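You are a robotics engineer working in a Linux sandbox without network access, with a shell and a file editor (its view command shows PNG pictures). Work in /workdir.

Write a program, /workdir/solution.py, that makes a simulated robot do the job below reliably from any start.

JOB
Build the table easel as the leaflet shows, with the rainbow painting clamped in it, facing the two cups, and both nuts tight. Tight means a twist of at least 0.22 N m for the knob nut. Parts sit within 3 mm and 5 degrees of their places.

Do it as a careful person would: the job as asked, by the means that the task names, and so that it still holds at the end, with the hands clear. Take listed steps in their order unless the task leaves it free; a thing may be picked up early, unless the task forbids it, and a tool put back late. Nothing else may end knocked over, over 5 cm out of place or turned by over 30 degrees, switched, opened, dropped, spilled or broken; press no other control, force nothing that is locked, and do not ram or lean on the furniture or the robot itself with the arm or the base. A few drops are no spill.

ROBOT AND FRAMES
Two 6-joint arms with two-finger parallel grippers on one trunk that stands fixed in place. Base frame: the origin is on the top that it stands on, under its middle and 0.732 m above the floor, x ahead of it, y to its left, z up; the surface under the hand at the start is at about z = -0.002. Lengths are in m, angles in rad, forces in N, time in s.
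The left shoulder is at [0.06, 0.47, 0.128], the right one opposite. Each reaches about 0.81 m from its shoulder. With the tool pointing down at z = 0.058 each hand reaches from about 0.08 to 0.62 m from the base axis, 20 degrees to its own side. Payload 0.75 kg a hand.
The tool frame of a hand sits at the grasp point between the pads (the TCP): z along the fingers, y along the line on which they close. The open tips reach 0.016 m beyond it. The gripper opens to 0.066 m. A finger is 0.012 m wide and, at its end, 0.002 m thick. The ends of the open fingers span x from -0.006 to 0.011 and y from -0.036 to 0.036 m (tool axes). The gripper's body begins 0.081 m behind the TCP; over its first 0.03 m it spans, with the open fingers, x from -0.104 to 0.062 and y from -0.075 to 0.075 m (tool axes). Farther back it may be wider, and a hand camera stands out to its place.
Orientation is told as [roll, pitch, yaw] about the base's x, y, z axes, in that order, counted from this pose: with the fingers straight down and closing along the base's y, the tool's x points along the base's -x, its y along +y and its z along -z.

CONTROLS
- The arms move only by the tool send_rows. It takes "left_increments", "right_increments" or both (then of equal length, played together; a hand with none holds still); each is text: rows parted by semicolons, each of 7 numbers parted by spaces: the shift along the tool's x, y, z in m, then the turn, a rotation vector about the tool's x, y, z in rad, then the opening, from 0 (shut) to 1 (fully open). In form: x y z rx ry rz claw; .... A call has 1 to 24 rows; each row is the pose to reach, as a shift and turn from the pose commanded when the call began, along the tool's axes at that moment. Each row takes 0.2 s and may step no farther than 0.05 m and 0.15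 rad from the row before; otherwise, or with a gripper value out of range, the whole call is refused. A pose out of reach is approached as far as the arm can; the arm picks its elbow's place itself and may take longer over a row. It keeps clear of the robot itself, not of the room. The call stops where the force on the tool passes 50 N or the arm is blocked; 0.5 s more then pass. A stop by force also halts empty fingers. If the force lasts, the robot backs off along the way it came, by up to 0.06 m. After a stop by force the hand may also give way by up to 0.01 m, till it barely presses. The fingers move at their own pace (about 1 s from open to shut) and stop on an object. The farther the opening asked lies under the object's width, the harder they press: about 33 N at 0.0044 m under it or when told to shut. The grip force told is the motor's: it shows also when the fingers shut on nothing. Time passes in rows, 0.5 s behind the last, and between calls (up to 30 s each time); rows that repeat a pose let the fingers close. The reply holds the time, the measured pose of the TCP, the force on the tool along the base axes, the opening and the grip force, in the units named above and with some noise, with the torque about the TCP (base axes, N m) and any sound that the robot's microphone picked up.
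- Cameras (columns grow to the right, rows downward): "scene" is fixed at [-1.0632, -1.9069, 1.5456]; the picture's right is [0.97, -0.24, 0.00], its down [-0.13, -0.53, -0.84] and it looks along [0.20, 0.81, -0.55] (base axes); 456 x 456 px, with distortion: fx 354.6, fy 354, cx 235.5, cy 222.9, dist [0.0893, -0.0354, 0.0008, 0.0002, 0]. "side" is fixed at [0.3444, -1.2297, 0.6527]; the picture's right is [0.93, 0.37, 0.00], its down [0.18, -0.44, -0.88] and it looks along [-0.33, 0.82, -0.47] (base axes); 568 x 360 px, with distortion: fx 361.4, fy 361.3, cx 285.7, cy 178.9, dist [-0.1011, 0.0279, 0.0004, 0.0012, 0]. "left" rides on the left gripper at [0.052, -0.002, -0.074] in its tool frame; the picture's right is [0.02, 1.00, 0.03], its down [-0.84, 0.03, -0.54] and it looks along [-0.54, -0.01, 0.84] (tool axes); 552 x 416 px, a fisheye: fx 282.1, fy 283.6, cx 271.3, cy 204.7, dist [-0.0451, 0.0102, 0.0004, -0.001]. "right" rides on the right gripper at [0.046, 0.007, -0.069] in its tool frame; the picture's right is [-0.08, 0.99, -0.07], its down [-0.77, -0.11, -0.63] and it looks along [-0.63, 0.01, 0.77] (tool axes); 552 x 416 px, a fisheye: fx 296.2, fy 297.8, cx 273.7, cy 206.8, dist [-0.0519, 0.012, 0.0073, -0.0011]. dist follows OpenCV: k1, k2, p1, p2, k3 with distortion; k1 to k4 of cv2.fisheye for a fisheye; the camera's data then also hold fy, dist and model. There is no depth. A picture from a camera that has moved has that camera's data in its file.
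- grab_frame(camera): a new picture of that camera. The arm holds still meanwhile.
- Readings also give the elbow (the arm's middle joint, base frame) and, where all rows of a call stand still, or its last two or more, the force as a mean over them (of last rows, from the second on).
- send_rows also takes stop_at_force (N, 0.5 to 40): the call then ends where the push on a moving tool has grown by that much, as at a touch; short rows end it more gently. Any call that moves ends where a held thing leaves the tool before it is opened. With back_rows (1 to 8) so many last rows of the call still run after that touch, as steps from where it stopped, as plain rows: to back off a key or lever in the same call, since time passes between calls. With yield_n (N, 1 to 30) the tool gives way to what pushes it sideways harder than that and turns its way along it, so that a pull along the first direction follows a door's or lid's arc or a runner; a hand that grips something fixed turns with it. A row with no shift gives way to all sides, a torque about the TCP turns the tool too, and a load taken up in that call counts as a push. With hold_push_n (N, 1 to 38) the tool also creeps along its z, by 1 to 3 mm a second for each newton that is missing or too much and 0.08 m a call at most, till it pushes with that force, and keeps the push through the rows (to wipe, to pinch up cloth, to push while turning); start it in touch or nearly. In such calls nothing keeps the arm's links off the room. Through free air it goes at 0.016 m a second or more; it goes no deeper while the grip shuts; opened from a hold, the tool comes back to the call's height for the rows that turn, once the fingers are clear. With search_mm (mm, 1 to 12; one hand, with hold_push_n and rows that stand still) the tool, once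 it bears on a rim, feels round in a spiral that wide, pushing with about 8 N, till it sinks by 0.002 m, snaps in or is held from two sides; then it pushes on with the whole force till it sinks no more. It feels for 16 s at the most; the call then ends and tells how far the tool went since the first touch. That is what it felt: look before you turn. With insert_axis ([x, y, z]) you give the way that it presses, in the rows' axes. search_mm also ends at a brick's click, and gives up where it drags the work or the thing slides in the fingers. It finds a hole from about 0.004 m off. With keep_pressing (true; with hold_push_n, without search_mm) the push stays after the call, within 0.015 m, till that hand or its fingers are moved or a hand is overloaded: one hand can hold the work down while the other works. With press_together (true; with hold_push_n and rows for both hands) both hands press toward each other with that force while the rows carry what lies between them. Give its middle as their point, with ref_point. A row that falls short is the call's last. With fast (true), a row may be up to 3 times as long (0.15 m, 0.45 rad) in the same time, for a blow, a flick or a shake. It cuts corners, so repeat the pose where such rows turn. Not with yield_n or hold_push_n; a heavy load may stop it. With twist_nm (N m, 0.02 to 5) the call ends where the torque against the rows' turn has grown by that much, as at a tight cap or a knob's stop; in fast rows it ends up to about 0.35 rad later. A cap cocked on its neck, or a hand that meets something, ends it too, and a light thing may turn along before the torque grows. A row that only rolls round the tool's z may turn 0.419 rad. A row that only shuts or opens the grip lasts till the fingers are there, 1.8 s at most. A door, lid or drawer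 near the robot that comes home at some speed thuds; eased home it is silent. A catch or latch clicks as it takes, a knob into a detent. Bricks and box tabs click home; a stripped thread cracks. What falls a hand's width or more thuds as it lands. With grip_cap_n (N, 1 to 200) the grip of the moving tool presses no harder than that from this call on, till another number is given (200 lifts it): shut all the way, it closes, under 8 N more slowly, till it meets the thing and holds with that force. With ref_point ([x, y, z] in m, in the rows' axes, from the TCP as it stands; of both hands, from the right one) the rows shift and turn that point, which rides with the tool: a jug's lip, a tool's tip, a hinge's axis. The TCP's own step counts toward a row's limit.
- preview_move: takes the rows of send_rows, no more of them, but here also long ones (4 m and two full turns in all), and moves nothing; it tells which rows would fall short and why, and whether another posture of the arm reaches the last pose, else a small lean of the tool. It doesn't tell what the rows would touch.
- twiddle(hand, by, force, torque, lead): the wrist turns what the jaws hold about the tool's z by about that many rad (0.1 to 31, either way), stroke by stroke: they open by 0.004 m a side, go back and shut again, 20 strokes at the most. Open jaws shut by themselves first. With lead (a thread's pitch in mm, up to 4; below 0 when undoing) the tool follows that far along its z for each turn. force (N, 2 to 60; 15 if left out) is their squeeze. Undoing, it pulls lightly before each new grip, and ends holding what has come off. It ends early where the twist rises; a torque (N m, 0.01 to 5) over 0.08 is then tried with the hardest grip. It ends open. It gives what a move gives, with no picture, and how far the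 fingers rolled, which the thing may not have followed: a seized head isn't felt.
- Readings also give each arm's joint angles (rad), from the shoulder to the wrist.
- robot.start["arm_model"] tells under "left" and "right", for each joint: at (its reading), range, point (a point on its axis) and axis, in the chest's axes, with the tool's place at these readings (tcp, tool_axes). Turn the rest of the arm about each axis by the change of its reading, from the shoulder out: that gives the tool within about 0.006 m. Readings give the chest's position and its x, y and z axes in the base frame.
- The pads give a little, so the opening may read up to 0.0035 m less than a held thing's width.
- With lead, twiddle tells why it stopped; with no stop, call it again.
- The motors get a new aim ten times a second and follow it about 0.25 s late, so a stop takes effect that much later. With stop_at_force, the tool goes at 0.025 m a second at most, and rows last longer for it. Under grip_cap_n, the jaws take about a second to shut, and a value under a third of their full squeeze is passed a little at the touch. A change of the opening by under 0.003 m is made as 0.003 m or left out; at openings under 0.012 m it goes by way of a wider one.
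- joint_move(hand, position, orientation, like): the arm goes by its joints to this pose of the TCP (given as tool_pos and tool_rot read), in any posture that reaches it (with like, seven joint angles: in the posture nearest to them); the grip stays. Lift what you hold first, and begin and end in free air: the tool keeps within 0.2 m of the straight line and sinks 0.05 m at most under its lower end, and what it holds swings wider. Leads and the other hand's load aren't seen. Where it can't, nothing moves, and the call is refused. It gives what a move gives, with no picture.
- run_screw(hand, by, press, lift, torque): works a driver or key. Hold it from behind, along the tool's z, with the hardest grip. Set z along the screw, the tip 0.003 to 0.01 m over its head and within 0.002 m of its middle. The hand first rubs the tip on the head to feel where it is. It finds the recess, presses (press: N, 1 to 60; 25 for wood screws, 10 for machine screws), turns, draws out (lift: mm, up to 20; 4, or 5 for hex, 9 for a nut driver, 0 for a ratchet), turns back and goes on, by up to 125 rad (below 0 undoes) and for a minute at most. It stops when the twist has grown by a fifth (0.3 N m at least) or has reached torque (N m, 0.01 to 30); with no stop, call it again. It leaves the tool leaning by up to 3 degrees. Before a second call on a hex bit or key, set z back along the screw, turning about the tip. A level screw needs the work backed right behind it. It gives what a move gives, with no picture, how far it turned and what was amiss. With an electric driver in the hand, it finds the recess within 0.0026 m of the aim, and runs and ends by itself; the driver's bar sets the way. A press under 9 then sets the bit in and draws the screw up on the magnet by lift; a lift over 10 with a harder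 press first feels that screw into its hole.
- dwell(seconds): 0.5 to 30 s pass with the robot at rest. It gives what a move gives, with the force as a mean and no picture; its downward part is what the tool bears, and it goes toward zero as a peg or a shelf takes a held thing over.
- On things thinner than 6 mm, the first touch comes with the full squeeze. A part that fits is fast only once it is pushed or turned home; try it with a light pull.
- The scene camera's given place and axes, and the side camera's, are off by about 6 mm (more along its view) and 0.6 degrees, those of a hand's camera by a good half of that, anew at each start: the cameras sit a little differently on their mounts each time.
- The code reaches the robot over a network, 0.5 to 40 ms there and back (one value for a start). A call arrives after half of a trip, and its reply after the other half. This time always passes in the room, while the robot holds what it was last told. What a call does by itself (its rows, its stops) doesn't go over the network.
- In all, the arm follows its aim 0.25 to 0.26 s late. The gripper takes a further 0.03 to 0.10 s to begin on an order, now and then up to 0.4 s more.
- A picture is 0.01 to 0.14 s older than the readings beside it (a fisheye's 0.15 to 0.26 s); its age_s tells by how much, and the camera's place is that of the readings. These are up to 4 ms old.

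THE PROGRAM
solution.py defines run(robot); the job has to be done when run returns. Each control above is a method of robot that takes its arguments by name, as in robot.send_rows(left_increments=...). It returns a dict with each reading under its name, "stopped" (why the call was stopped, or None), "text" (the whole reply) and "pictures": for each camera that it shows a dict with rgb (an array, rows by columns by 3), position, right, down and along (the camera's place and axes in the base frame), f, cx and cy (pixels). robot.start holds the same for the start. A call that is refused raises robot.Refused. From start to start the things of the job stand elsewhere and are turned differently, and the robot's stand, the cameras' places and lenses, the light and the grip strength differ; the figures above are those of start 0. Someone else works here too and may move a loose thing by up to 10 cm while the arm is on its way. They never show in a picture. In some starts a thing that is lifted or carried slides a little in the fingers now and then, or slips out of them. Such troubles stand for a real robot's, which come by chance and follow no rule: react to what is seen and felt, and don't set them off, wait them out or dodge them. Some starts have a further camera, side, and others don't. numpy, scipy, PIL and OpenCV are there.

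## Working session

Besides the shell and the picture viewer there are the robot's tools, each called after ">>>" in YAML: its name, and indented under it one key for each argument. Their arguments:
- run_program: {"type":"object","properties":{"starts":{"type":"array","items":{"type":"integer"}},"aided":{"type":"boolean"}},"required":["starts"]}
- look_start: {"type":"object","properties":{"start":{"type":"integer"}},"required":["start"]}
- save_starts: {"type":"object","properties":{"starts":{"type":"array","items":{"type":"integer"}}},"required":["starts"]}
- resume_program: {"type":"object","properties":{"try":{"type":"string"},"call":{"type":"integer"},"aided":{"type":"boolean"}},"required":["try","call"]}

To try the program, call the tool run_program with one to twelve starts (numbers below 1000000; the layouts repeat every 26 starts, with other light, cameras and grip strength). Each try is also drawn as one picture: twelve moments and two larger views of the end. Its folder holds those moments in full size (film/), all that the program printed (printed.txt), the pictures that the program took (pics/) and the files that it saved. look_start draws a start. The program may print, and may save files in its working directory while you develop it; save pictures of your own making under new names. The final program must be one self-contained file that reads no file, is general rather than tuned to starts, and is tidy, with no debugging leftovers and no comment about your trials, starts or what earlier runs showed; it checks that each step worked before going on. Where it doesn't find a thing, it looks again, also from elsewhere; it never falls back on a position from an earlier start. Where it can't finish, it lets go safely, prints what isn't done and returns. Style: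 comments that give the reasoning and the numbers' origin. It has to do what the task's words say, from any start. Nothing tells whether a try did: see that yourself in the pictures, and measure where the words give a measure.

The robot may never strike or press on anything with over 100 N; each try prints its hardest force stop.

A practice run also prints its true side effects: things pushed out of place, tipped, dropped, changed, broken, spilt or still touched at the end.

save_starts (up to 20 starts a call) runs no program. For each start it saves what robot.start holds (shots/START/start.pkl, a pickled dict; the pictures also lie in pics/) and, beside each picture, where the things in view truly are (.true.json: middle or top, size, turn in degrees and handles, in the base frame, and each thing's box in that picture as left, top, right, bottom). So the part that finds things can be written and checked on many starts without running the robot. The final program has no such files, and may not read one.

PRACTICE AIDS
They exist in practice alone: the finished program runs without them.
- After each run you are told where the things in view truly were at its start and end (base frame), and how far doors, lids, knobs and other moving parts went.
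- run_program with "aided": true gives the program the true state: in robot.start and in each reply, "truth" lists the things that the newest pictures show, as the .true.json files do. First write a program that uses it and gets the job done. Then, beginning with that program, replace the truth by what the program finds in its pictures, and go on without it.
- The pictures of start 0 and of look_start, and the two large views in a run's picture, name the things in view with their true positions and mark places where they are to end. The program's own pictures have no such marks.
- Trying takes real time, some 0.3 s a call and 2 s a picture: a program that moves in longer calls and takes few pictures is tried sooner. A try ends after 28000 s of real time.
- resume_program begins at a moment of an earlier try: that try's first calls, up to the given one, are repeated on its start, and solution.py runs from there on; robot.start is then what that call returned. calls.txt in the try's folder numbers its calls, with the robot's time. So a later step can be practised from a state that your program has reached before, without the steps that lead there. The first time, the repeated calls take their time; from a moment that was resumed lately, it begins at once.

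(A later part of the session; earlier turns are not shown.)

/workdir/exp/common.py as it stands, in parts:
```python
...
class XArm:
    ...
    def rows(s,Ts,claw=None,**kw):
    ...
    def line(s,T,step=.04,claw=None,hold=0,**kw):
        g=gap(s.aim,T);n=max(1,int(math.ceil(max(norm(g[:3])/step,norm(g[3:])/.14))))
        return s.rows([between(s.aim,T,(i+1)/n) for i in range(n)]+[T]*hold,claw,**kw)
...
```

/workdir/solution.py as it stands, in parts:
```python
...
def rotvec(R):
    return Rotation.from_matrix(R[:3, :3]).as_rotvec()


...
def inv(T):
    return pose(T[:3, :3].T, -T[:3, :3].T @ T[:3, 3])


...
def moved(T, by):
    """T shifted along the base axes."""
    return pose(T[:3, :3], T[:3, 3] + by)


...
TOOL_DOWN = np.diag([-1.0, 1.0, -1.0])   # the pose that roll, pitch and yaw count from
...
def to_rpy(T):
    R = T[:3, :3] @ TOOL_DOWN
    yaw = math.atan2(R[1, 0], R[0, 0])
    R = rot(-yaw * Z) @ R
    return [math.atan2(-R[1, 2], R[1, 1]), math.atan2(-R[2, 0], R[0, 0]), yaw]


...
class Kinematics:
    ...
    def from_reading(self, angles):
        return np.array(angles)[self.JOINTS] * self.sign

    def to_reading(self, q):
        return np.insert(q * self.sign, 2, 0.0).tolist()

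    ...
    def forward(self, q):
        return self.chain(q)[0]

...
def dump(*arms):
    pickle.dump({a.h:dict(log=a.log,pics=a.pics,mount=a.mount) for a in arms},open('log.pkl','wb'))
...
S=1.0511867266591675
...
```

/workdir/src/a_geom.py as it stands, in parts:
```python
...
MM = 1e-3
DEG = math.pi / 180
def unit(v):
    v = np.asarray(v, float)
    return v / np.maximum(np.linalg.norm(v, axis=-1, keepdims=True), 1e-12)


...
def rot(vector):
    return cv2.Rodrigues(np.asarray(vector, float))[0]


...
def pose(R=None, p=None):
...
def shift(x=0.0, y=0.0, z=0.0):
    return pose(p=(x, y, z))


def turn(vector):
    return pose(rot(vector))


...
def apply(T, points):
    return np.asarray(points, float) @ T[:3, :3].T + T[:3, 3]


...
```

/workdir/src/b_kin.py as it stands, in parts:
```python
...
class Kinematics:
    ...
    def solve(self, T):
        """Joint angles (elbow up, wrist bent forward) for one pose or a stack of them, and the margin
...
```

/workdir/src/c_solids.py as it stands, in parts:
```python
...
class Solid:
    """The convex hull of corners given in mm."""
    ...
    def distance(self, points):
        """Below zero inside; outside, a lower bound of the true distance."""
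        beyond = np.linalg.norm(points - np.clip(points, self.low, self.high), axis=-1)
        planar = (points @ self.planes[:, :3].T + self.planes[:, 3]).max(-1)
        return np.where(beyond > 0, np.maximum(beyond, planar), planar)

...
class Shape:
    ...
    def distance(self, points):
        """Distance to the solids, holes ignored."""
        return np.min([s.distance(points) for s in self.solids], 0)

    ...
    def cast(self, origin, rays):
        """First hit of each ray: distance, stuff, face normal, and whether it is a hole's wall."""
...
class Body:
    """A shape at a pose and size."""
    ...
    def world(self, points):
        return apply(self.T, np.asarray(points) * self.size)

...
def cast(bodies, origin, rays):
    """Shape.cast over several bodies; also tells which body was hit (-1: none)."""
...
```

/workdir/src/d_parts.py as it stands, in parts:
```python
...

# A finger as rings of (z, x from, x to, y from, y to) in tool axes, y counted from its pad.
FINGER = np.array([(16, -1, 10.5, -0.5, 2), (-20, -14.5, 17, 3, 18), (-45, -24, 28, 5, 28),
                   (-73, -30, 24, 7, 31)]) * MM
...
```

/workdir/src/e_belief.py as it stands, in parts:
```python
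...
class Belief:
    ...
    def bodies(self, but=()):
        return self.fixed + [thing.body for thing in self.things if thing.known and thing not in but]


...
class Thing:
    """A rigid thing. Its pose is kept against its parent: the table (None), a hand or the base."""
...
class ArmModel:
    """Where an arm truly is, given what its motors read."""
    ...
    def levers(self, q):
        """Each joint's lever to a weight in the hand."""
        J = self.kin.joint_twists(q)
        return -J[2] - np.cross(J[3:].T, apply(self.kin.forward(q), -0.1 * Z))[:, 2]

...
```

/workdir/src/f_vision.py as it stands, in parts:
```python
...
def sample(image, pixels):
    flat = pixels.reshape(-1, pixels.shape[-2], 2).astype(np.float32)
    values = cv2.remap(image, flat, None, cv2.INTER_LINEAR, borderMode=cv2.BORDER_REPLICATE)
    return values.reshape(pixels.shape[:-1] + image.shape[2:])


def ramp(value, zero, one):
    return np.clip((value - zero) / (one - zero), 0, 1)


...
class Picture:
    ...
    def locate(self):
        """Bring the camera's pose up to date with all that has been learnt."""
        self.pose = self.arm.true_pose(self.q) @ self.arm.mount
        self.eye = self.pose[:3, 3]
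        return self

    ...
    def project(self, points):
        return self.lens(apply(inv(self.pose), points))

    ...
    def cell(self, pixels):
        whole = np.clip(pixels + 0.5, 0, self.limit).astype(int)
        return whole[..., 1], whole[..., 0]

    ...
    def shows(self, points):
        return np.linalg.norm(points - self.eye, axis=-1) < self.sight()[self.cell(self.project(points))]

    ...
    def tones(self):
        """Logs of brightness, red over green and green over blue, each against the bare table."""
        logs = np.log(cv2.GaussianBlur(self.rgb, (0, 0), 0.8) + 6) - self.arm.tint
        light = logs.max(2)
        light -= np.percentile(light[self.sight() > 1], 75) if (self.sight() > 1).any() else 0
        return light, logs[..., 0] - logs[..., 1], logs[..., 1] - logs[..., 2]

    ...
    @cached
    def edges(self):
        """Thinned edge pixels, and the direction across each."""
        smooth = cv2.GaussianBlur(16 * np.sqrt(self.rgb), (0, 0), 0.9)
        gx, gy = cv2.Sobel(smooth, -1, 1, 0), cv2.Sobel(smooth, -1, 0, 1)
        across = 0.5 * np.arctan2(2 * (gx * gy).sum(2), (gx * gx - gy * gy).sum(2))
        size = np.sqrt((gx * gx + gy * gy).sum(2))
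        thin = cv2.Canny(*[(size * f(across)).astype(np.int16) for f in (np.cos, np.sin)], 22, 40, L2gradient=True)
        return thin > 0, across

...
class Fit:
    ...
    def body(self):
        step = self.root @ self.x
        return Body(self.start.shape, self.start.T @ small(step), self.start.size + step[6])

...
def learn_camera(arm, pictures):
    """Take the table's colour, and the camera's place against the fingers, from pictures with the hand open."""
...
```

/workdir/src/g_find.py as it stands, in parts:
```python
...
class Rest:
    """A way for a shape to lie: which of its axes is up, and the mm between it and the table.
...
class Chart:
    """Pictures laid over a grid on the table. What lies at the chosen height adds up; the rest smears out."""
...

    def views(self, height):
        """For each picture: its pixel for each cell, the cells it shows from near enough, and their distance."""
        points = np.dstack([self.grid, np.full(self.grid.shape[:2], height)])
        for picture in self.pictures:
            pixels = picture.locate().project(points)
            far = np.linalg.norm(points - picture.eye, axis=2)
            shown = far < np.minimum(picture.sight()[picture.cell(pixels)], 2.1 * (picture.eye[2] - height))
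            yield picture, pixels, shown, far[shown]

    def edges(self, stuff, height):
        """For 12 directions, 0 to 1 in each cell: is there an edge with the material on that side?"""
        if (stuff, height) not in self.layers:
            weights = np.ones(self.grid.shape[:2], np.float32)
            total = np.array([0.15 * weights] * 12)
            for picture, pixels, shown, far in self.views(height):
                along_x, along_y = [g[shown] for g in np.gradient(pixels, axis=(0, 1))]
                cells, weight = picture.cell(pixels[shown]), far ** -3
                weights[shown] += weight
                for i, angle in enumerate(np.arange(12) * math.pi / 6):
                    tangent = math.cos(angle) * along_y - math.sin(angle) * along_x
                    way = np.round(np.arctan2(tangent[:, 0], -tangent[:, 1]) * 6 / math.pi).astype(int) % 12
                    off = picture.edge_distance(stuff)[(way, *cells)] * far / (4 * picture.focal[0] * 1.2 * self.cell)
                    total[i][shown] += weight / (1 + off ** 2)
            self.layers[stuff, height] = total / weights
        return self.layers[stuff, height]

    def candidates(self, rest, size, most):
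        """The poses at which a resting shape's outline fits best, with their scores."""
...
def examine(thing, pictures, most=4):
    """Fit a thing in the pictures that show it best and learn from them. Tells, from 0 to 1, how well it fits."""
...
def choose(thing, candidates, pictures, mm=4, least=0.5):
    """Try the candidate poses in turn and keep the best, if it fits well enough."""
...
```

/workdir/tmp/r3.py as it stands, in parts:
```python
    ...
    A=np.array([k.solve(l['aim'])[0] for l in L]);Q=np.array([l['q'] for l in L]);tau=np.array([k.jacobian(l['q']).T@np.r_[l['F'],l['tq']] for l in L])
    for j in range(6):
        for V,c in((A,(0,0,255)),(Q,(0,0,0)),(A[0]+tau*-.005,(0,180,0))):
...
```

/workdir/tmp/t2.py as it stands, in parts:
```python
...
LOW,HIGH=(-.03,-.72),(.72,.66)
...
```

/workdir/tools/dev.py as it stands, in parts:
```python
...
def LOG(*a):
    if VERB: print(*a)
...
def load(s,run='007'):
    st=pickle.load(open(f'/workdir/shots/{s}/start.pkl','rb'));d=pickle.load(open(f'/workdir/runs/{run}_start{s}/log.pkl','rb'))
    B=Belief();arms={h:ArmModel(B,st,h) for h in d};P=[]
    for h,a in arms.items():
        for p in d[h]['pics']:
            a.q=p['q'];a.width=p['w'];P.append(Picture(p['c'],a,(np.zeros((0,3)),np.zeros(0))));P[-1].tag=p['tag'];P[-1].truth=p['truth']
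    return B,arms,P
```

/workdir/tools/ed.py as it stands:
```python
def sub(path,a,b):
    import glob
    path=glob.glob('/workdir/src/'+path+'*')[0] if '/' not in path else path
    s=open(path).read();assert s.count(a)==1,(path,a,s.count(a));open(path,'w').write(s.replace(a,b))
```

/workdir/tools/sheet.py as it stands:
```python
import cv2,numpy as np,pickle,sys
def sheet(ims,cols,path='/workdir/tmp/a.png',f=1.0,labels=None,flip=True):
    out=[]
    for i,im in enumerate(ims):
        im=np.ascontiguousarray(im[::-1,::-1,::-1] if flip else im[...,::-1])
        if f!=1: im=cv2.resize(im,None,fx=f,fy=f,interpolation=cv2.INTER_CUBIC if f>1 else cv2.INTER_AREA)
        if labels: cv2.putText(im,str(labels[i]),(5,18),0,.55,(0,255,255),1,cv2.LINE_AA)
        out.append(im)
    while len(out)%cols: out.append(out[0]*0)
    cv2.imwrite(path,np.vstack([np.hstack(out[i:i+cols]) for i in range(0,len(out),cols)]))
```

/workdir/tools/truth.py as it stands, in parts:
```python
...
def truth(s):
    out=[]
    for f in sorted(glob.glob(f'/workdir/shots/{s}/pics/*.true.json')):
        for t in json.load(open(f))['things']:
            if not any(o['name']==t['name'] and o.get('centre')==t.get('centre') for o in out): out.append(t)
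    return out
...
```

```bash
cd /workdir
cat >> tools/dev.py <<'E'
def boot(s):
    B,arms,P=load(s)
    for a in arms.values(): learn_camera(a,[p for p in P if p.arm is a and p.width>.06])
    Q=[p for p in P if p.width>.06];base=Thing(B,'easel base',BASE);r=Rest(BASE);LOW,HIGH=(-.03,-.72),(.72,.66)
    C=sorted([c for p in Q for c in Chart([p],LOW,HIGH,.006).candidates(r,1,2)],key=lambda c:-c[0])[:3]
    choose(base,C,Q,30);examine(base,P,10)
    for n,r in(('ledge',Rest(LEDGE)),('foot rail',Rest(FOOT_RAIL,turns=2))):
        t=Thing(B,n,r.shape);choose(t,Chart(Q,LOW,HIGH).candidates(r,B.size,2),Q);examine(t,P,8)
    return B,arms,P
E
cat > tmp/l1.py <<'E'
exec(open('/workdir/tools/dev.py').read())
out=[]
for s in (4,6,8):
    B,arms,P=boot(s)
    L=[t for p in P for t in p.truth if t['name']=='leaflet' and abs(t['centre'][1])<.3][0];b=truth(s)[0];print(L,B.things[0].body.middle,b['centre'])
    print({(t['name'],tuple(t['centre']),tuple(t['size'])) for p in P for t in p.truth if t['foot_top_z'][1]>.06})
    k=L['size'][0]/.419
    T=pose(rot(L['yaw']*DEG*Z),np.r_[(L['centre']+B.things[0].body.middle-b['centre'])[:2],0])
    def tex(p,y0,lean,step=.002):
        v,u=np.mgrid[.3:-.02:-step,-.24:.24:step]
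        pts=apply(T,k*np.dstack([u,y0+v*math.tan(lean*DEG),v]));p.locate()
        return sample(p.rgb,p.project(pts)),p.shows(pts)
    best=[]
    for y0 in np.arange(-.11,-.07,.003):
        for lean in range(10,34,2):
            (a,m),(c,n)=tex(P[5],y0,lean,.004),tex(P[13],y0,lean,.004);m&=n;m[:,:8]=m[:,-8:]=m[-5:]=0
            best.append((np.corrcoef(a[m].mean(1),c[m].mean(1))[0,1],y0,lean))
    print(max(best));_,y0,lean=max(best)
    for i in(5,13,10):
        a,m=tex(P[i],y0,lean,.001);a[~m]*=.5;a=a.astype(np.uint8)[:320,:480].copy()
        for x in range(40,480,50): cv2.line(a,(x,0),(x,8),(255,0,0))
        for x in range(0,320,50): cv2.line(a,(0,x),(8,x),(255,0,0))
        out.append(a)
sheet(out,3,f=1.3,flip=False)
E
python tmp/l1.py
```

```text
Traceback (most recent call last):
  File "/workdir/tmp/l1.py", line 5, in <module>
    L=[t for p in P for t in p.truth if t['name']=='leaflet' and abs(t['centre'][1])<.3][0];b=truth(s)[0];print(L,B.things[0].body.middle,b['centre'])
      ~~~~~~~~~~~~~~~~~~~~~~~~~~~~~~~~~~~~~~~~~~~~~~~~~~~~~~~~~~~~~~~~~~~~~~~~~~~~~~~~~~^^^
IndexError: list index out of range
```

View /workdir/tmp/a.png

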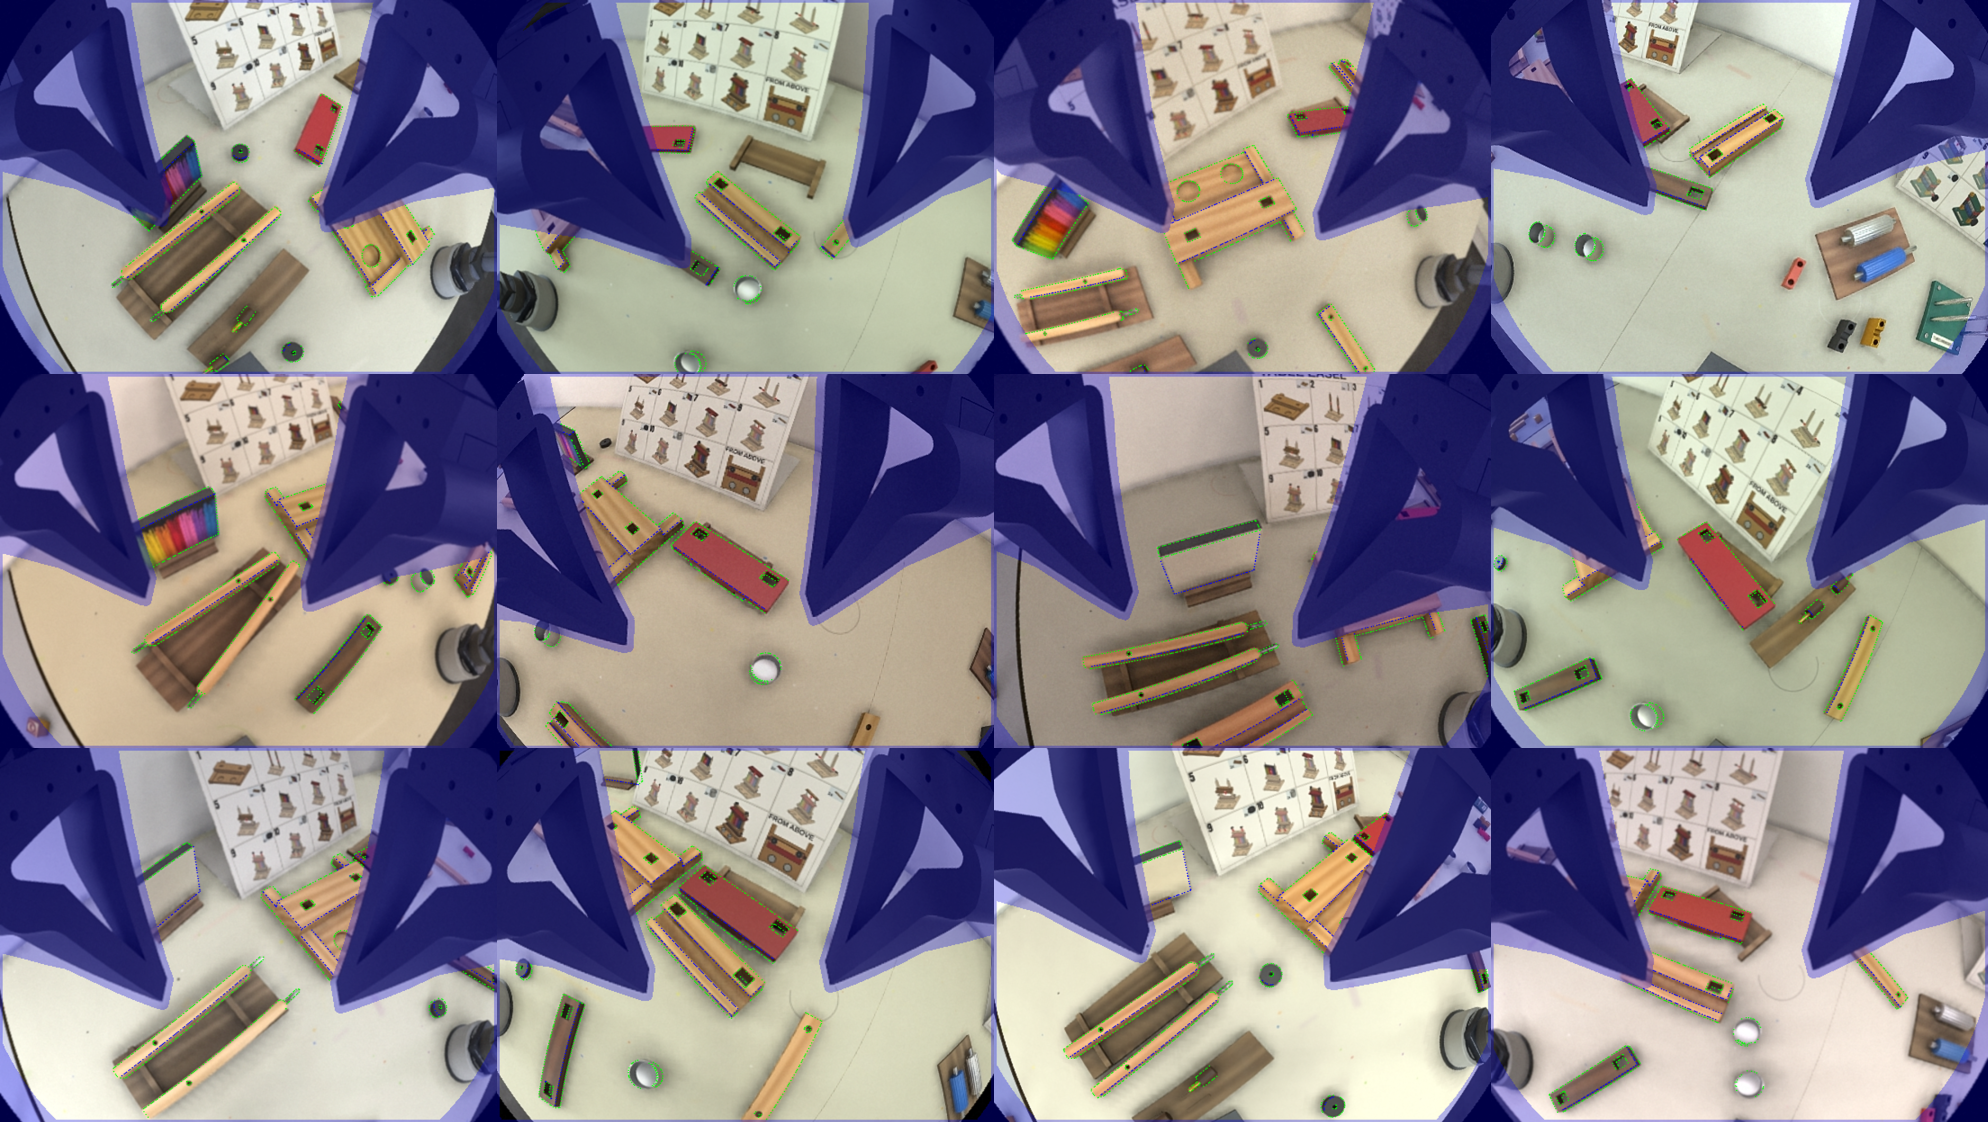

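```bash
cd /workdir && sed -i "s/L=\[t for p in P for t in p.truth if/L=[t for t in truth(s) if/; s/for s in (4,6,8)/for s in (4,6,9)/" tmp/l1.py && python tmp/l1.py
```

```text
{'name': 'leaflet', 'centre': [0.599, -0.035, 0.126], 'size': [0.412, 0.189, 0.26], 'yaw': -84.0, 'tilt': 0, 'foot_top_z': [-0.004, 0.257], 'box': [30, 191, 363, 441]} [0.38 0.02 0.02] [0.373, 0.023, 0.015]
{('rainbow painting', (0.525, 0.28, 0.058), (0.134, 0.017, 0.107))}
(np.float64(0.9114911964653426), np.float64(-0.10099999999999999), 30)
{'name': 'leaflet', 'centre': [0.622, 0.021, 0.129], 'size': [0.432, 0.198, 0.273], 'yaw': -92.0, 'tilt': 0, 'foot_top_z': [-0.007, 0.266], 'box': [24, 229, 319, 454]} [0.41 0.12 0.02] [0.409, 0.114, 0.012]
{('rainbow painting', (0.505, 0.334, 0.055), (0.134, 0.017, 0.108))}
(np.float64(0.9693869265705755), np.float64(-0.10099999999999999), 30)
{'name': 'leaflet', 'centre': [0.615, -0.01, 0.132], 'size': [0.44, 0.202, 0.278], 'yaw': -85.0, 'tilt': 0, 'foot_top_z': [-0.007, 0.271], 'box': [39, 197, 481, 459]} [0.29 0.02 0.02] [0.289, 0.021, 0.012]
{('rainbow painting', (0.446, 0.331, 0.053), (0.129, 0.016, 0.103))}
(np.float64(0.9505548363648203), np.float64(-0.09799999999999999), 30)
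```

View /workdir/tmp/a.png

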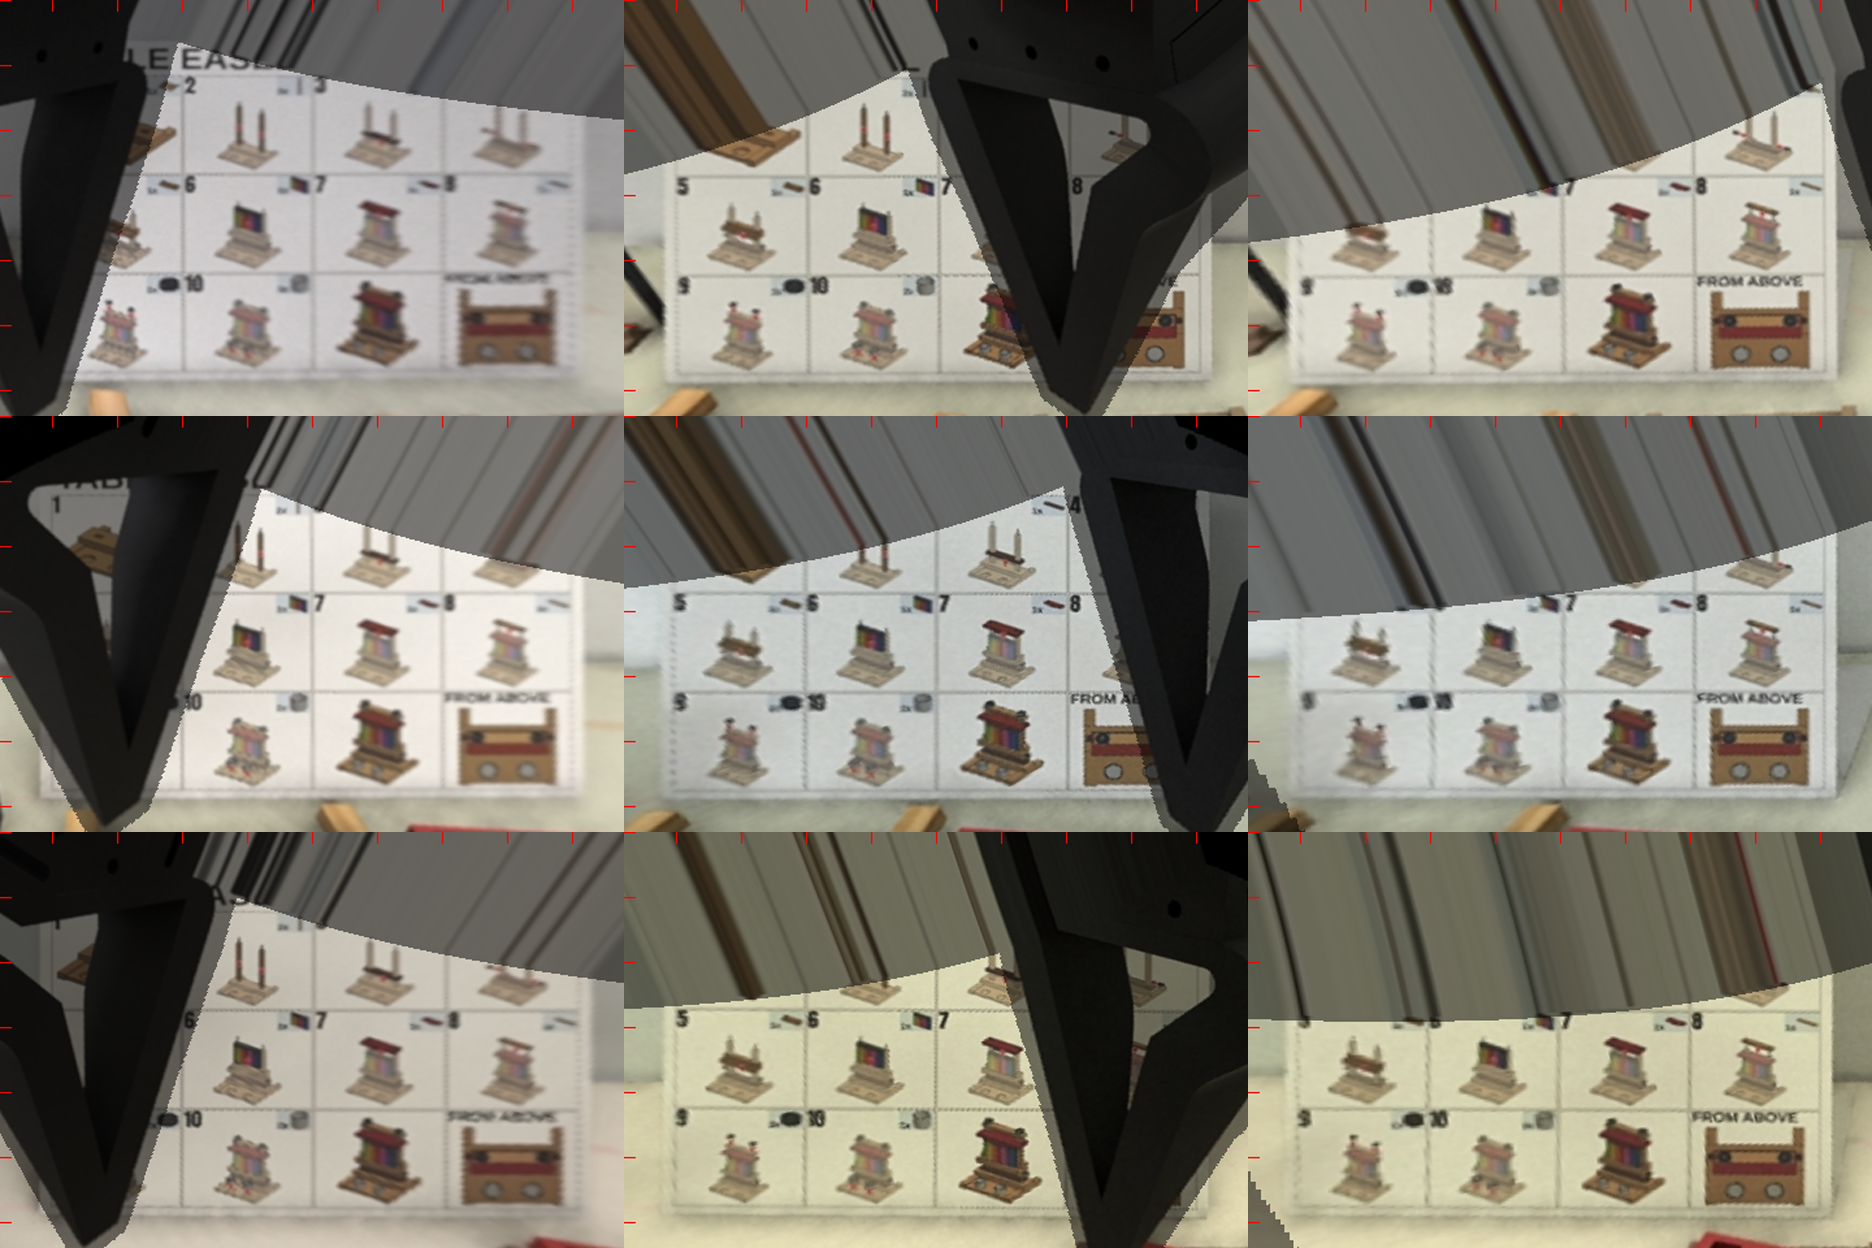

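```bash
cd /workdir && python - <<'E'
import sys;sys.path.insert(0,'/workdir/tools')
from ed import sub
sub('g_','''    def views(self, height):
''','''    def views(self, height, slant=2.1):
''')
sub('g_','2.1 * (picture.eye[2] - height))','slant * (picture.eye[2] - height))')
sub('g_','''    def edges(self, stuff, height):
''','''    def read(self, layer, points):
        """A layer's values under points; its rim goes on beyond the grid."""
        cells = np.clip((points[..., :2] - self.grid[0, 0]) / self.cell + 0.5, 0, np.array(layer.shape) - 1).astype(int)
        return layer[cells[..., 0], cells[..., 1]]

    def edges(self, stuff, height):
''')
sub('f_','''    @cached
    def edges(self):
''','''    @cached
    def ink(self):
        """0 to 1 for each pixel: is it darker or more coloured than the white round it?"""
        white = np.log(cv2.GaussianBlur(self.rgb.min(2), (0, 0), 1.2) + 6)
        return ramp(cv2.morphologyEx(white, cv2.MORPH_CLOSE, np.ones((61, 61))) - white, 0.12, 0.35)

    @cached
    def edges(self):
''')
sub('d_','''
# A finger as rings''','''
# The leaflet leans back by 30 degrees from its front edge and shows drawings in four columns and three rows.
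LEAFLET = Shape([Solid([(x, y, z) for x in (-212, 212) for y, z in ((0, 0), (152, 268), (162, 268), (196, 0))], PALE)])
DRAWING_COLUMNS, DRAWING_HEIGHTS = np.array([-150, -50, 50, 150]) * MM, np.array([42, 116, 181]) * MM

# A finger as rings''')
open('/workdir/src/g_find.py','a').write('''

BENCH = (-0.05, -0.75), (0.76, 0.72)      # the part of the table that the hands can get at


def find_leaflets(pictures):
    """Leaflets are as pale as the room, so they are found by their pattern: drawings with white between them."""
    chart, layers = Chart(pictures, (0.1, -1.2), (1.1, 1.2), 8 * MM), []
    for height in DRAWING_HEIGHTS:
        total, count = np.zeros((2, *chart.grid.shape[:2]))
        for picture, pixels, shown, _ in chart.views(height, slant=6):
            total[shown] += picture.ink()[picture.cell(pixels[shown])] - 0.5
            count += shown
        layers.append(cv2.GaussianBlur(total / (count + 0.3), (0, 0), 0.8))

    def score(guesses):
        x, y, yaw, size = guesses.T[..., None]
        total = 0
        for layer, height in zip(layers, DRAWING_HEIGHTS):
            u, v = size * np.add.outer([0, -0.043, 0.043], DRAWING_COLUMNS)[:, None], size * height * math.tan(30 * DEG)
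            ink = chart.read(layer, np.stack([x + u * np.cos(yaw) - v * np.sin(yaw), y + u * np.sin(yaw) + v * np.cos(yaw)], -1))
            total += (ink[0] - ink[1:].max(0)).mean(1) / len(layers)
        return total

    random, found = np.random.default_rng(0), []
    low, high = np.array([0.3, -1, -130 * DEG, 0.9]), np.array([0.85, 1, -50 * DEG, 1.1])     # facing the robot
    everywhere = random.uniform(low, high, (150000, 4))
    everywhere = everywhere[np.argsort(-score(everywhere))]
    while len(everywhere):
        best = everywhere[:100]
        for scatter in np.geomspace(1, 0.2, 6):
            guesses = np.repeat(best, 40, 0)
            guesses = np.clip(guesses + scatter * random.normal(0, (0.012, 0.012, 0.05, 0.03), guesses.shape), low, high)
            best = guesses[np.argsort(-score(guesses))[:100]]
        LOG("leaflet", score(best[:1]), best[0])
        if score(best[:1])[0] < 0.3:
            break
        x, y, yaw, size = best[0]
        found.append(Body(LEAFLET, shift(x, y) @ turn(yaw * Z), size))
        everywhere = everywhere[abs(everywhere[:, 1] - y) > 0.42]
    return found


class Ground:
    """Where the table is bare, leaving the kit's parts aside: not under a board, a stand or a neighbour's things."""

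    def __init__(self):
        self.chart = Chart([], *BENCH, 5 * MM)
        self.votes = np.zeros(self.chart.grid.shape[:2])
        self.room = self.clutter = self.votes + 1

    def update(self, pictures, bodies):
        self.chart.pictures = pictures
        points = np.dstack([self.chart.grid, 0 * self.votes])
        for picture, pixels, shown, far in self.chart.views(0):
            light, rg, gb = [tone[picture.cell(pixels[shown])] for tone in picture.tones()]
            bare = (light > -0.45) & (abs(rg) < 0.13) & (abs(rg + gb) < 0.17)
            open_view = cast(bodies, picture.eye, unit(points[shown] - picture.eye))[4] < 0
            # A board hides some bare table from each side, so one sight of the table outweighs two of a board.
            self.votes[shown] += open_view * np.where(bare, 2.5, -1) / far ** 2
        bare = self.votes > 0
        for body in bodies:
            if body.shape is not LEAFLET and abs(body.world(body.shape.corners)[:, 2].min()) < 2 * MM:
                bare |= (body.distance(points + 2 * MM * Z) < np.where(self.votes == 0, 25 * MM, 4 * MM))
        speck = np.ones((3, 3))
        taken = ndimage.binary_closing(ndimage.binary_opening(~bare, speck), speck, 2)
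        self.room = ndimage.distance_transform_edt(~taken) * self.chart.cell
        self.clutter = ndimage.distance_transform_edt(~(taken & (self.votes < 0))) * self.chart.cell

    def room_at(self, points):
        """Distance to the next spot that isn't known to be bare."""
        return self.chart.read(self.room, points)

    def clutter_at(self, points):
        """Distance to the next spot that is known not to be bare."""
        return self.chart.read(self.clutter, points)
''')
E
cat > tmp/l2.py <<'E'
exec(open('/workdir/tools/dev.py').read())
out=[]
for s in eval(sys.argv[1]):
    VERB=0;B,arms,P=boot(s);VERB=1;Q=[p for p in P if p.width>.06];t0=time.time()
    print(s,[(np.array(t['centre'])-rot(t['yaw']*DEG*Z)@Y*.1*t['size'][0]/.419,round(t['yaw']*DEG,2),round(t['size'][0]/.419,2)) for t in truth(s) if t['name']=='leaflet'])
    B.fixed+=find_leaflets(Q)
    G=Ground();G.update(Q,B.bodies())
    im=np.dstack([(G.room>0)*255,(G.clutter>0)*255,(G.votes>0)*255]).astype(np.uint8)
    pts=np.dstack([G.chart.grid,0*G.votes+.003])
    for b in B.bodies(): im[b.distance(pts)<0]=(255,128,0)
    out.append(im)
sheet(out,3,f=2,path=sys.argv[2],labels=eval(sys.argv[1]))
E
export OMP_NUM_THREADS=1 OPENBLAS_NUM_THREADS=1; python tmp/l2.py "range(6)" tmp/a.png > tmp/o1.txt & python tmp/l2.py "range(6,12)" tmp/b.png > tmp/o2.txt; wait; cat tmp/o1.txt tmp/o2.txt; python -c "
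import cv2,numpy as np;cv2.imwrite('tmp/a.png',np.vstack([cv2.imread('tmp/a.png'),cv2.imread('tmp/b.png')]))"
```

```text
0 []
leaflet [0.84] [ 0.51 -0.03 -1.45  1.  ]
leaflet [0.44] [ 0.57 -0.81 -1.58  0.97]
leaflet [0.16] [ 0.32  0.61 -1.99  1.1 ]
1 []
leaflet [0.8] [ 0.5   0.19 -1.42  0.98]
leaflet [0.3] [ 0.56 -0.51 -1.47  1.09]
2 []
leaflet [0.66] [ 0.54 -0.01 -1.56  0.95]
leaflet [0.25] [ 0.61 -0.78 -1.36  0.95]
3 [(array([ 0.45, -0.07,  0.12]), -1.75, 0.94)]
leaflet [0.72] [ 0.45 -0.07 -1.74  0.94]
leaflet [0.18] [ 0.42 -0.86 -1.71  0.91]
4 [(array([ 0.5 , -0.05,  0.13]), -1.47, 0.98)]
leaflet [0.82] [ 0.51 -0.05 -1.47  0.99]
leaflet [0.23] [ 0.59 -0.83 -1.51  1.  ]
5 []
leaflet [0.81] [ 0.5  -0.01 -1.46  0.97]
leaflet [0.46] [ 0.55 -0.8  -1.55  0.95]
leaflet [0.19] [ 0.37  0.44 -1.12  1.02]
6 [(array([0.52, 0.02, 0.13]), -1.61, 1.03)]
leaflet [0.86] [ 0.52  0.03 -1.61  1.04]
leaflet [0.45] [ 0.52 -0.8  -1.58  1.06]
leaflet [0.2] [ 0.32  0.8  -1.96  0.9 ]
7 []
leaflet [0.69] [ 0.55 -0.04 -1.7   0.92]
leaflet [0.34] [ 0.44 -0.82 -1.81  0.99]
leaflet [0.16] [ 0.58  0.81 -1.24  1.09]
8 []
leaflet [0.73] [ 0.5  -0.01 -1.73  1.03]
leaflet [0.29] [ 0.4  -0.93 -1.74  1.08]
9 [(array([ 0.51, -0.02,  0.13]), -1.48, 1.05)]
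leaflet [0.84] [ 0.51 -0.02 -1.5   1.05]
leaflet [0.29] [ 0.57 -0.83 -1.57  1.04]
10 []
leaflet [0.73] [ 0.51 -0.14 -1.5   1.09]
leaflet [0.25] [ 0.57 -0.92 -1.65  1.06]
11 []
leaflet [0.71] [ 0.52  0.14 -1.62  1.02]
leaflet [0.29] [ 0.47 -0.79 -1.65  1.07]
```

View /workdir/tmp/a.png

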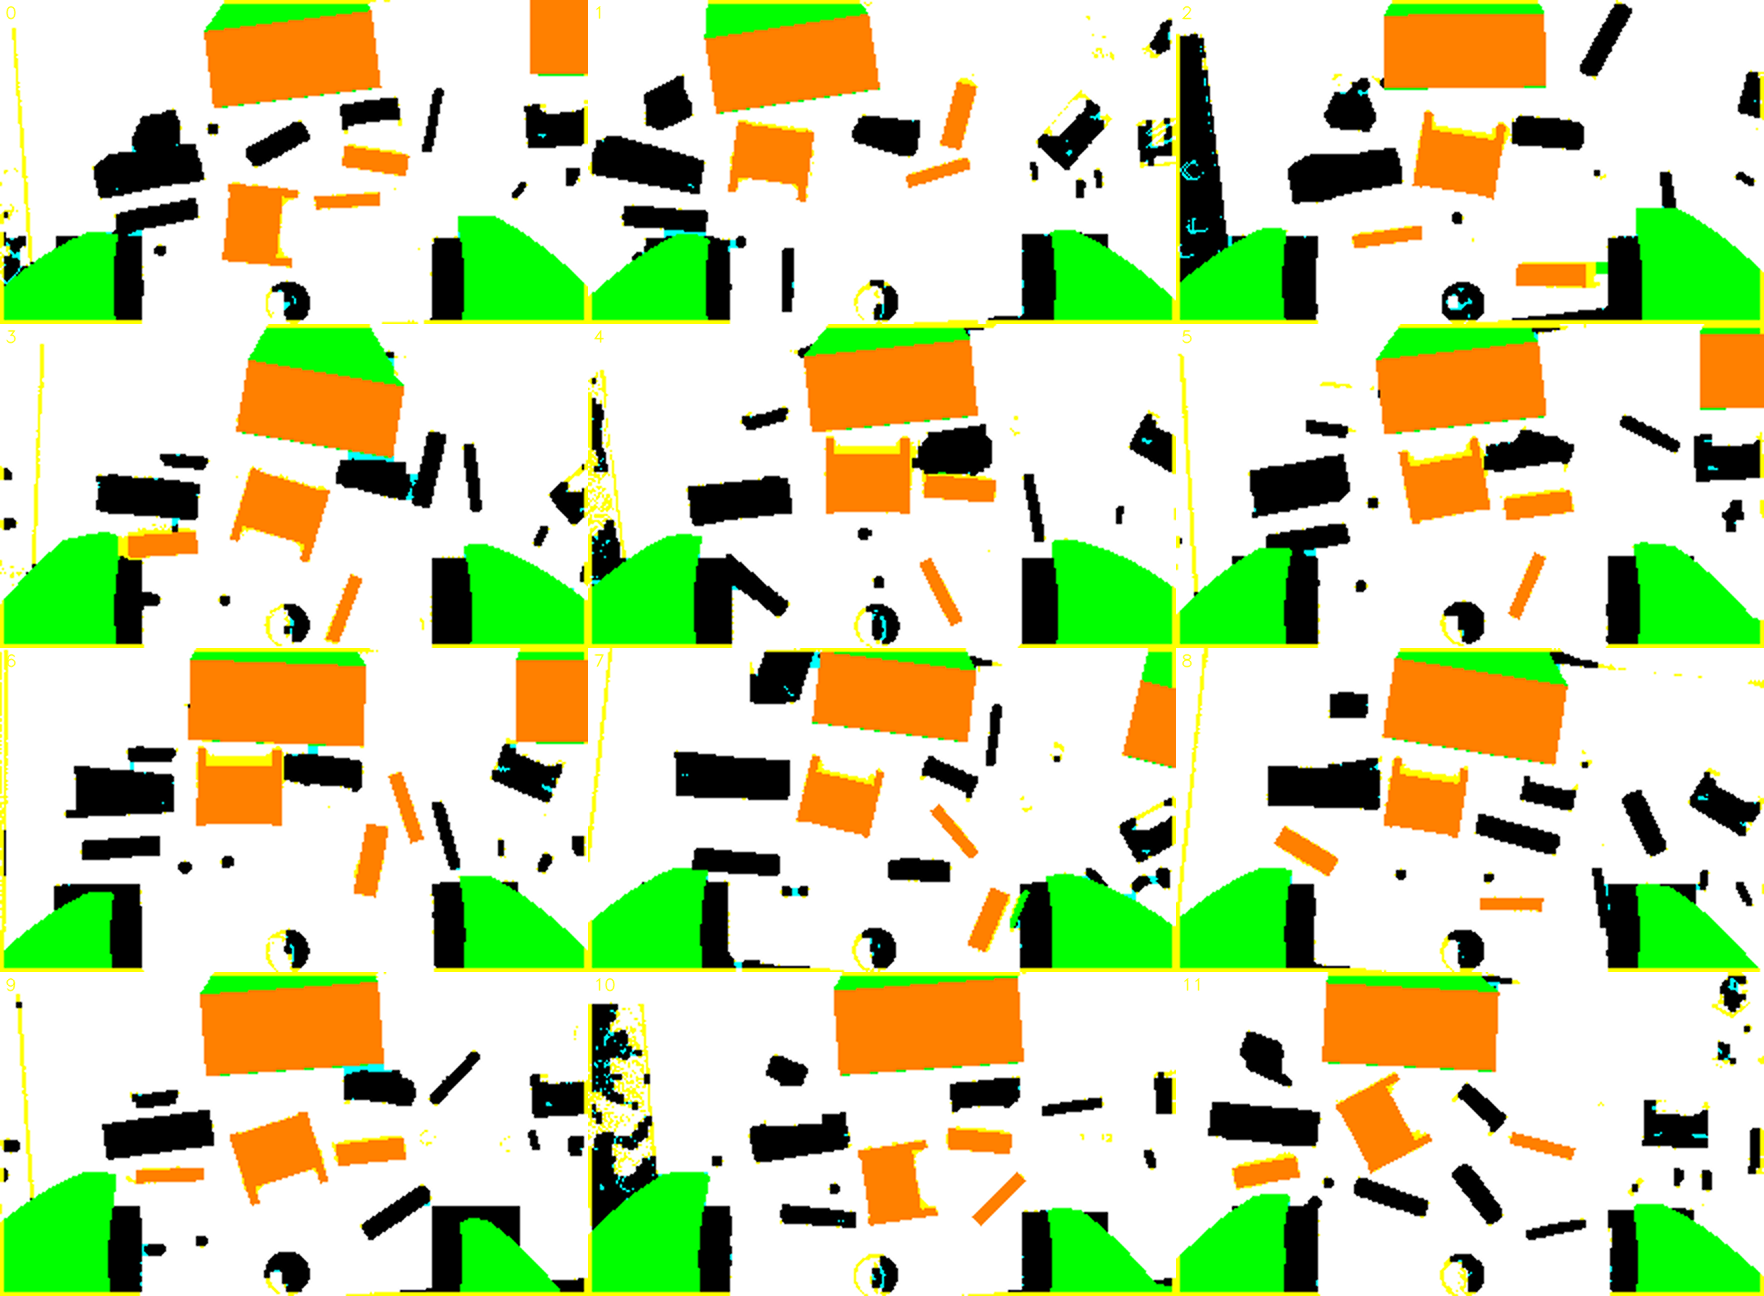

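```bash
cd /workdir && sed -i 's/if score(best\[:1\])\[0\] < 0.3:/if score(best[:1])[0] < 0.33:/' src/g_find.py && cat > tmp/k1.py <<'E'
exec(open('/workdir/tools/dev.py').read())
np.set_printoptions(precision=0)
for f in ['runs/006_start4']+[f'runs/007_start{s}' for s in range(6)]:
    s=int(f.split('start')[1]);st=pickle.load(open(f'/workdir/shots/{s}/start.pkl','rb'));d=pickle.load(open(f+'/log.pkl','rb'));B=Belief()
    for h in d:
        a=ArmModel(B,st,h);L=d[h]['log'];R=[]
        for p,l in zip(L[1:],L[2:]):
            qc=a.kin.solve(l['aim'])[0];dq=qc-a.kin.solve(p['aim'])[0]
            R.append((l['q']-qc,dq,a.levers(l['q'])))
        R=np.array(R);o=[]
        for j in range(6):
            m=abs(R[:,1,j])>.06
            if m.sum()<4: o.append('-');continue
            A=np.c_[np.ones(m.sum()),np.sign(R[m,1,j]),R[m,2,j]*(j in(1,2,3,4) and len(R)>20)];c=np.linalg.lstsq(A,R[m,0,j],rcond=None)[0]
            o.append('%s±%.1f'%(c*1e3,(A@c-R[m,0,j]).std()*1e3))
        print(f[5:],h,len(R),' '.join(o))
E
python tmp/k1.py; python - <<'E'
import pickle
st=pickle.load(open('/workdir/shots/0/start.pkl','rb'));print(st['arm_model']['right']['range'],st['arm_model']['left']['range'])
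E
```

```text
006_start4 left 43 [ 1. -3.  0.]±7.0 [-24.  -7.  63.]±4.2 [ 8. -8. -4.]±5.7 [ -2.  -2. -78.]±8.1 [-3. -3. 69.]±5.0 [ 5. -6.  0.]±7.8
[[-3.05433, 3.05433], [-1.81514, 1.22173], [0.0, 0.0], [0.03491, 3.10669], [-3.05433, 3.05433], [-1.8326, 2.19911], [-3.05433, 3.05433]] [[-3.05433, 3.05433], [-1.81514, 1.22173], [0.0, 0.0], [0.03491, 3.10669], [-3.05433, 3.05433], [-1.8326, 2.19911], [-3.05433, 3.05433]]Traceback (most recent call last):
  File "/workdir/tmp/k1.py", line 8, in <module>
    qc=a.kin.solve(l['aim'])[0];dq=qc-a.kin.solve(p['aim'])[0]
                   ~^^^^^^^
TypeError: string indices must be integers, not 'str'
```

```bash
cd /workdir && cat > tools/build.py <<'E'
#!/usr/bin/env python3
"""build.py final | dev [extra.py ...]"""
import sys,glob,re,py_compile
s=''.join(open(f).read() for f in sorted(glob.glob('/workdir/src/*.py')))
if sys.argv[1]=='final':
    s=''.join(l for l in s.splitlines(True) if not re.match(r'\s*LOG\(',l))
    assert 'LOG(' not in s
else:
    s+=''.join('\n\n'+open(f).read() for f in sys.argv[2:])
open('/workdir/solution.py','w').write(s);py_compile.compile('/workdir/solution.py',doraise=True);print(len(s.splitlines()),'lines')
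E
chmod +x tools/build.py
cat > exp/s1.py <<'E'
import pickle,os
def LOG(*a): print(*a)
def run(robot):
    B=Belief();a=ArmModel(B,robot.start,'right');k=a.kin;log=[];S={}
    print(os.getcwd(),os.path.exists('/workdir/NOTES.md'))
    def rd(o,tag):
        a.q=k.from_reading(o['right_joint angles']);log.append((tag,S['o'].copy(),a.q.copy(),np.array(o['right_contact_force']),o['clock']))
    def jm(q):
        T=k.forward(q);o=robot.joint_move(hand='right',position=T[:3,3].tolist(),orientation=to_rpy(T),like=k.to_reading(q));S['o']=q;rd(o,'jm');return o
    def rows(qs,tag):
        for i in range(0,len(qs),24):
            A=inv(k.forward(S['o']));o=robot.send_rows(right_increments=';'.join(' '.join('%.6f'%v for v in np.r_[(A@k.forward(q))[:3,3],rotvec(A@k.forward(q)),1]) for q in qs[i:i+24]))
            S['o']=qs[i:i+24][-1]
            if o['stopped']: print(o['text'])
        rd(o,tag)
    def go(q,tag='go'):
        n=int(abs(q-S['o']).sum()/.12+abs(q-S['o'])[:3].sum()/.14)+2;rows([S['o']+(q-S['o'])*(i+1)/n for i in range(n)],tag)
    print(jm(a.q+[-.05,0,-.05,0,0,0])['text'][:200]);o=jm(S['o']);print(log[-2:])
    try:
        P=[pose(rot(y*DEG*Z)@rot(-t*DEG*Y)@TOOL_DOWN@rot(f*DEG*Z),p) for y,t,f,p in((90,40,0,(.25,-.12,.3)),(70,0,0,(.25,-.12,.27)),(90,75,170,(.25,-.12,.2)),(0,15,60,(.4,-.4,.15)))]
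        for n,T in enumerate(P):
            qt=k.solve(T)[0];t=unit(np.cross(Z,T[:3,3]-k.shoulder))
            for v in range(4):
                b=k.solve(moved(T,.015*Z+.006*t))[0]-qt
                if v>=1: b=np.sign(b)*np.maximum(abs(b),[.02,.035,.03,.02,.02,.02])
                sh=[(1,1,.55,.25,.08,0),(1,1,.55,.25,.08,0),(1,1,.6,.3,0),(1,1,.7,.5,.4,.3,.2,.1,0)][v]
                go(qt+[0,0,-.1,0,.1,0]);q=qt.copy()
                for i in range(6):
                    rows([(S['o']+q+b)/2]+[q+b*s for s in sh],('h',n,v,i,qt,b))
                    q=q+(qt-a.q)*(1 if i==0 else .7)
        rng=np.random.default_rng(0)
        for i in range(30): go(k.solve(pose(rot(rng.uniform(-.3,1.2)*Z)@rot(-rng.uniform(0,.7)*Y)@TOOL_DOWN@rot(rng.uniform(-.5,.5)*Z),(rng.uniform(.3,.48),rng.uniform(-.5,-.3),rng.uniform(.17,.3))))[0],'r')
    finally: pickle.dump(log,open('log.pkl','wb'))
E
tools/build.py dev exp/s1.py
```

```text
1180 lines
```

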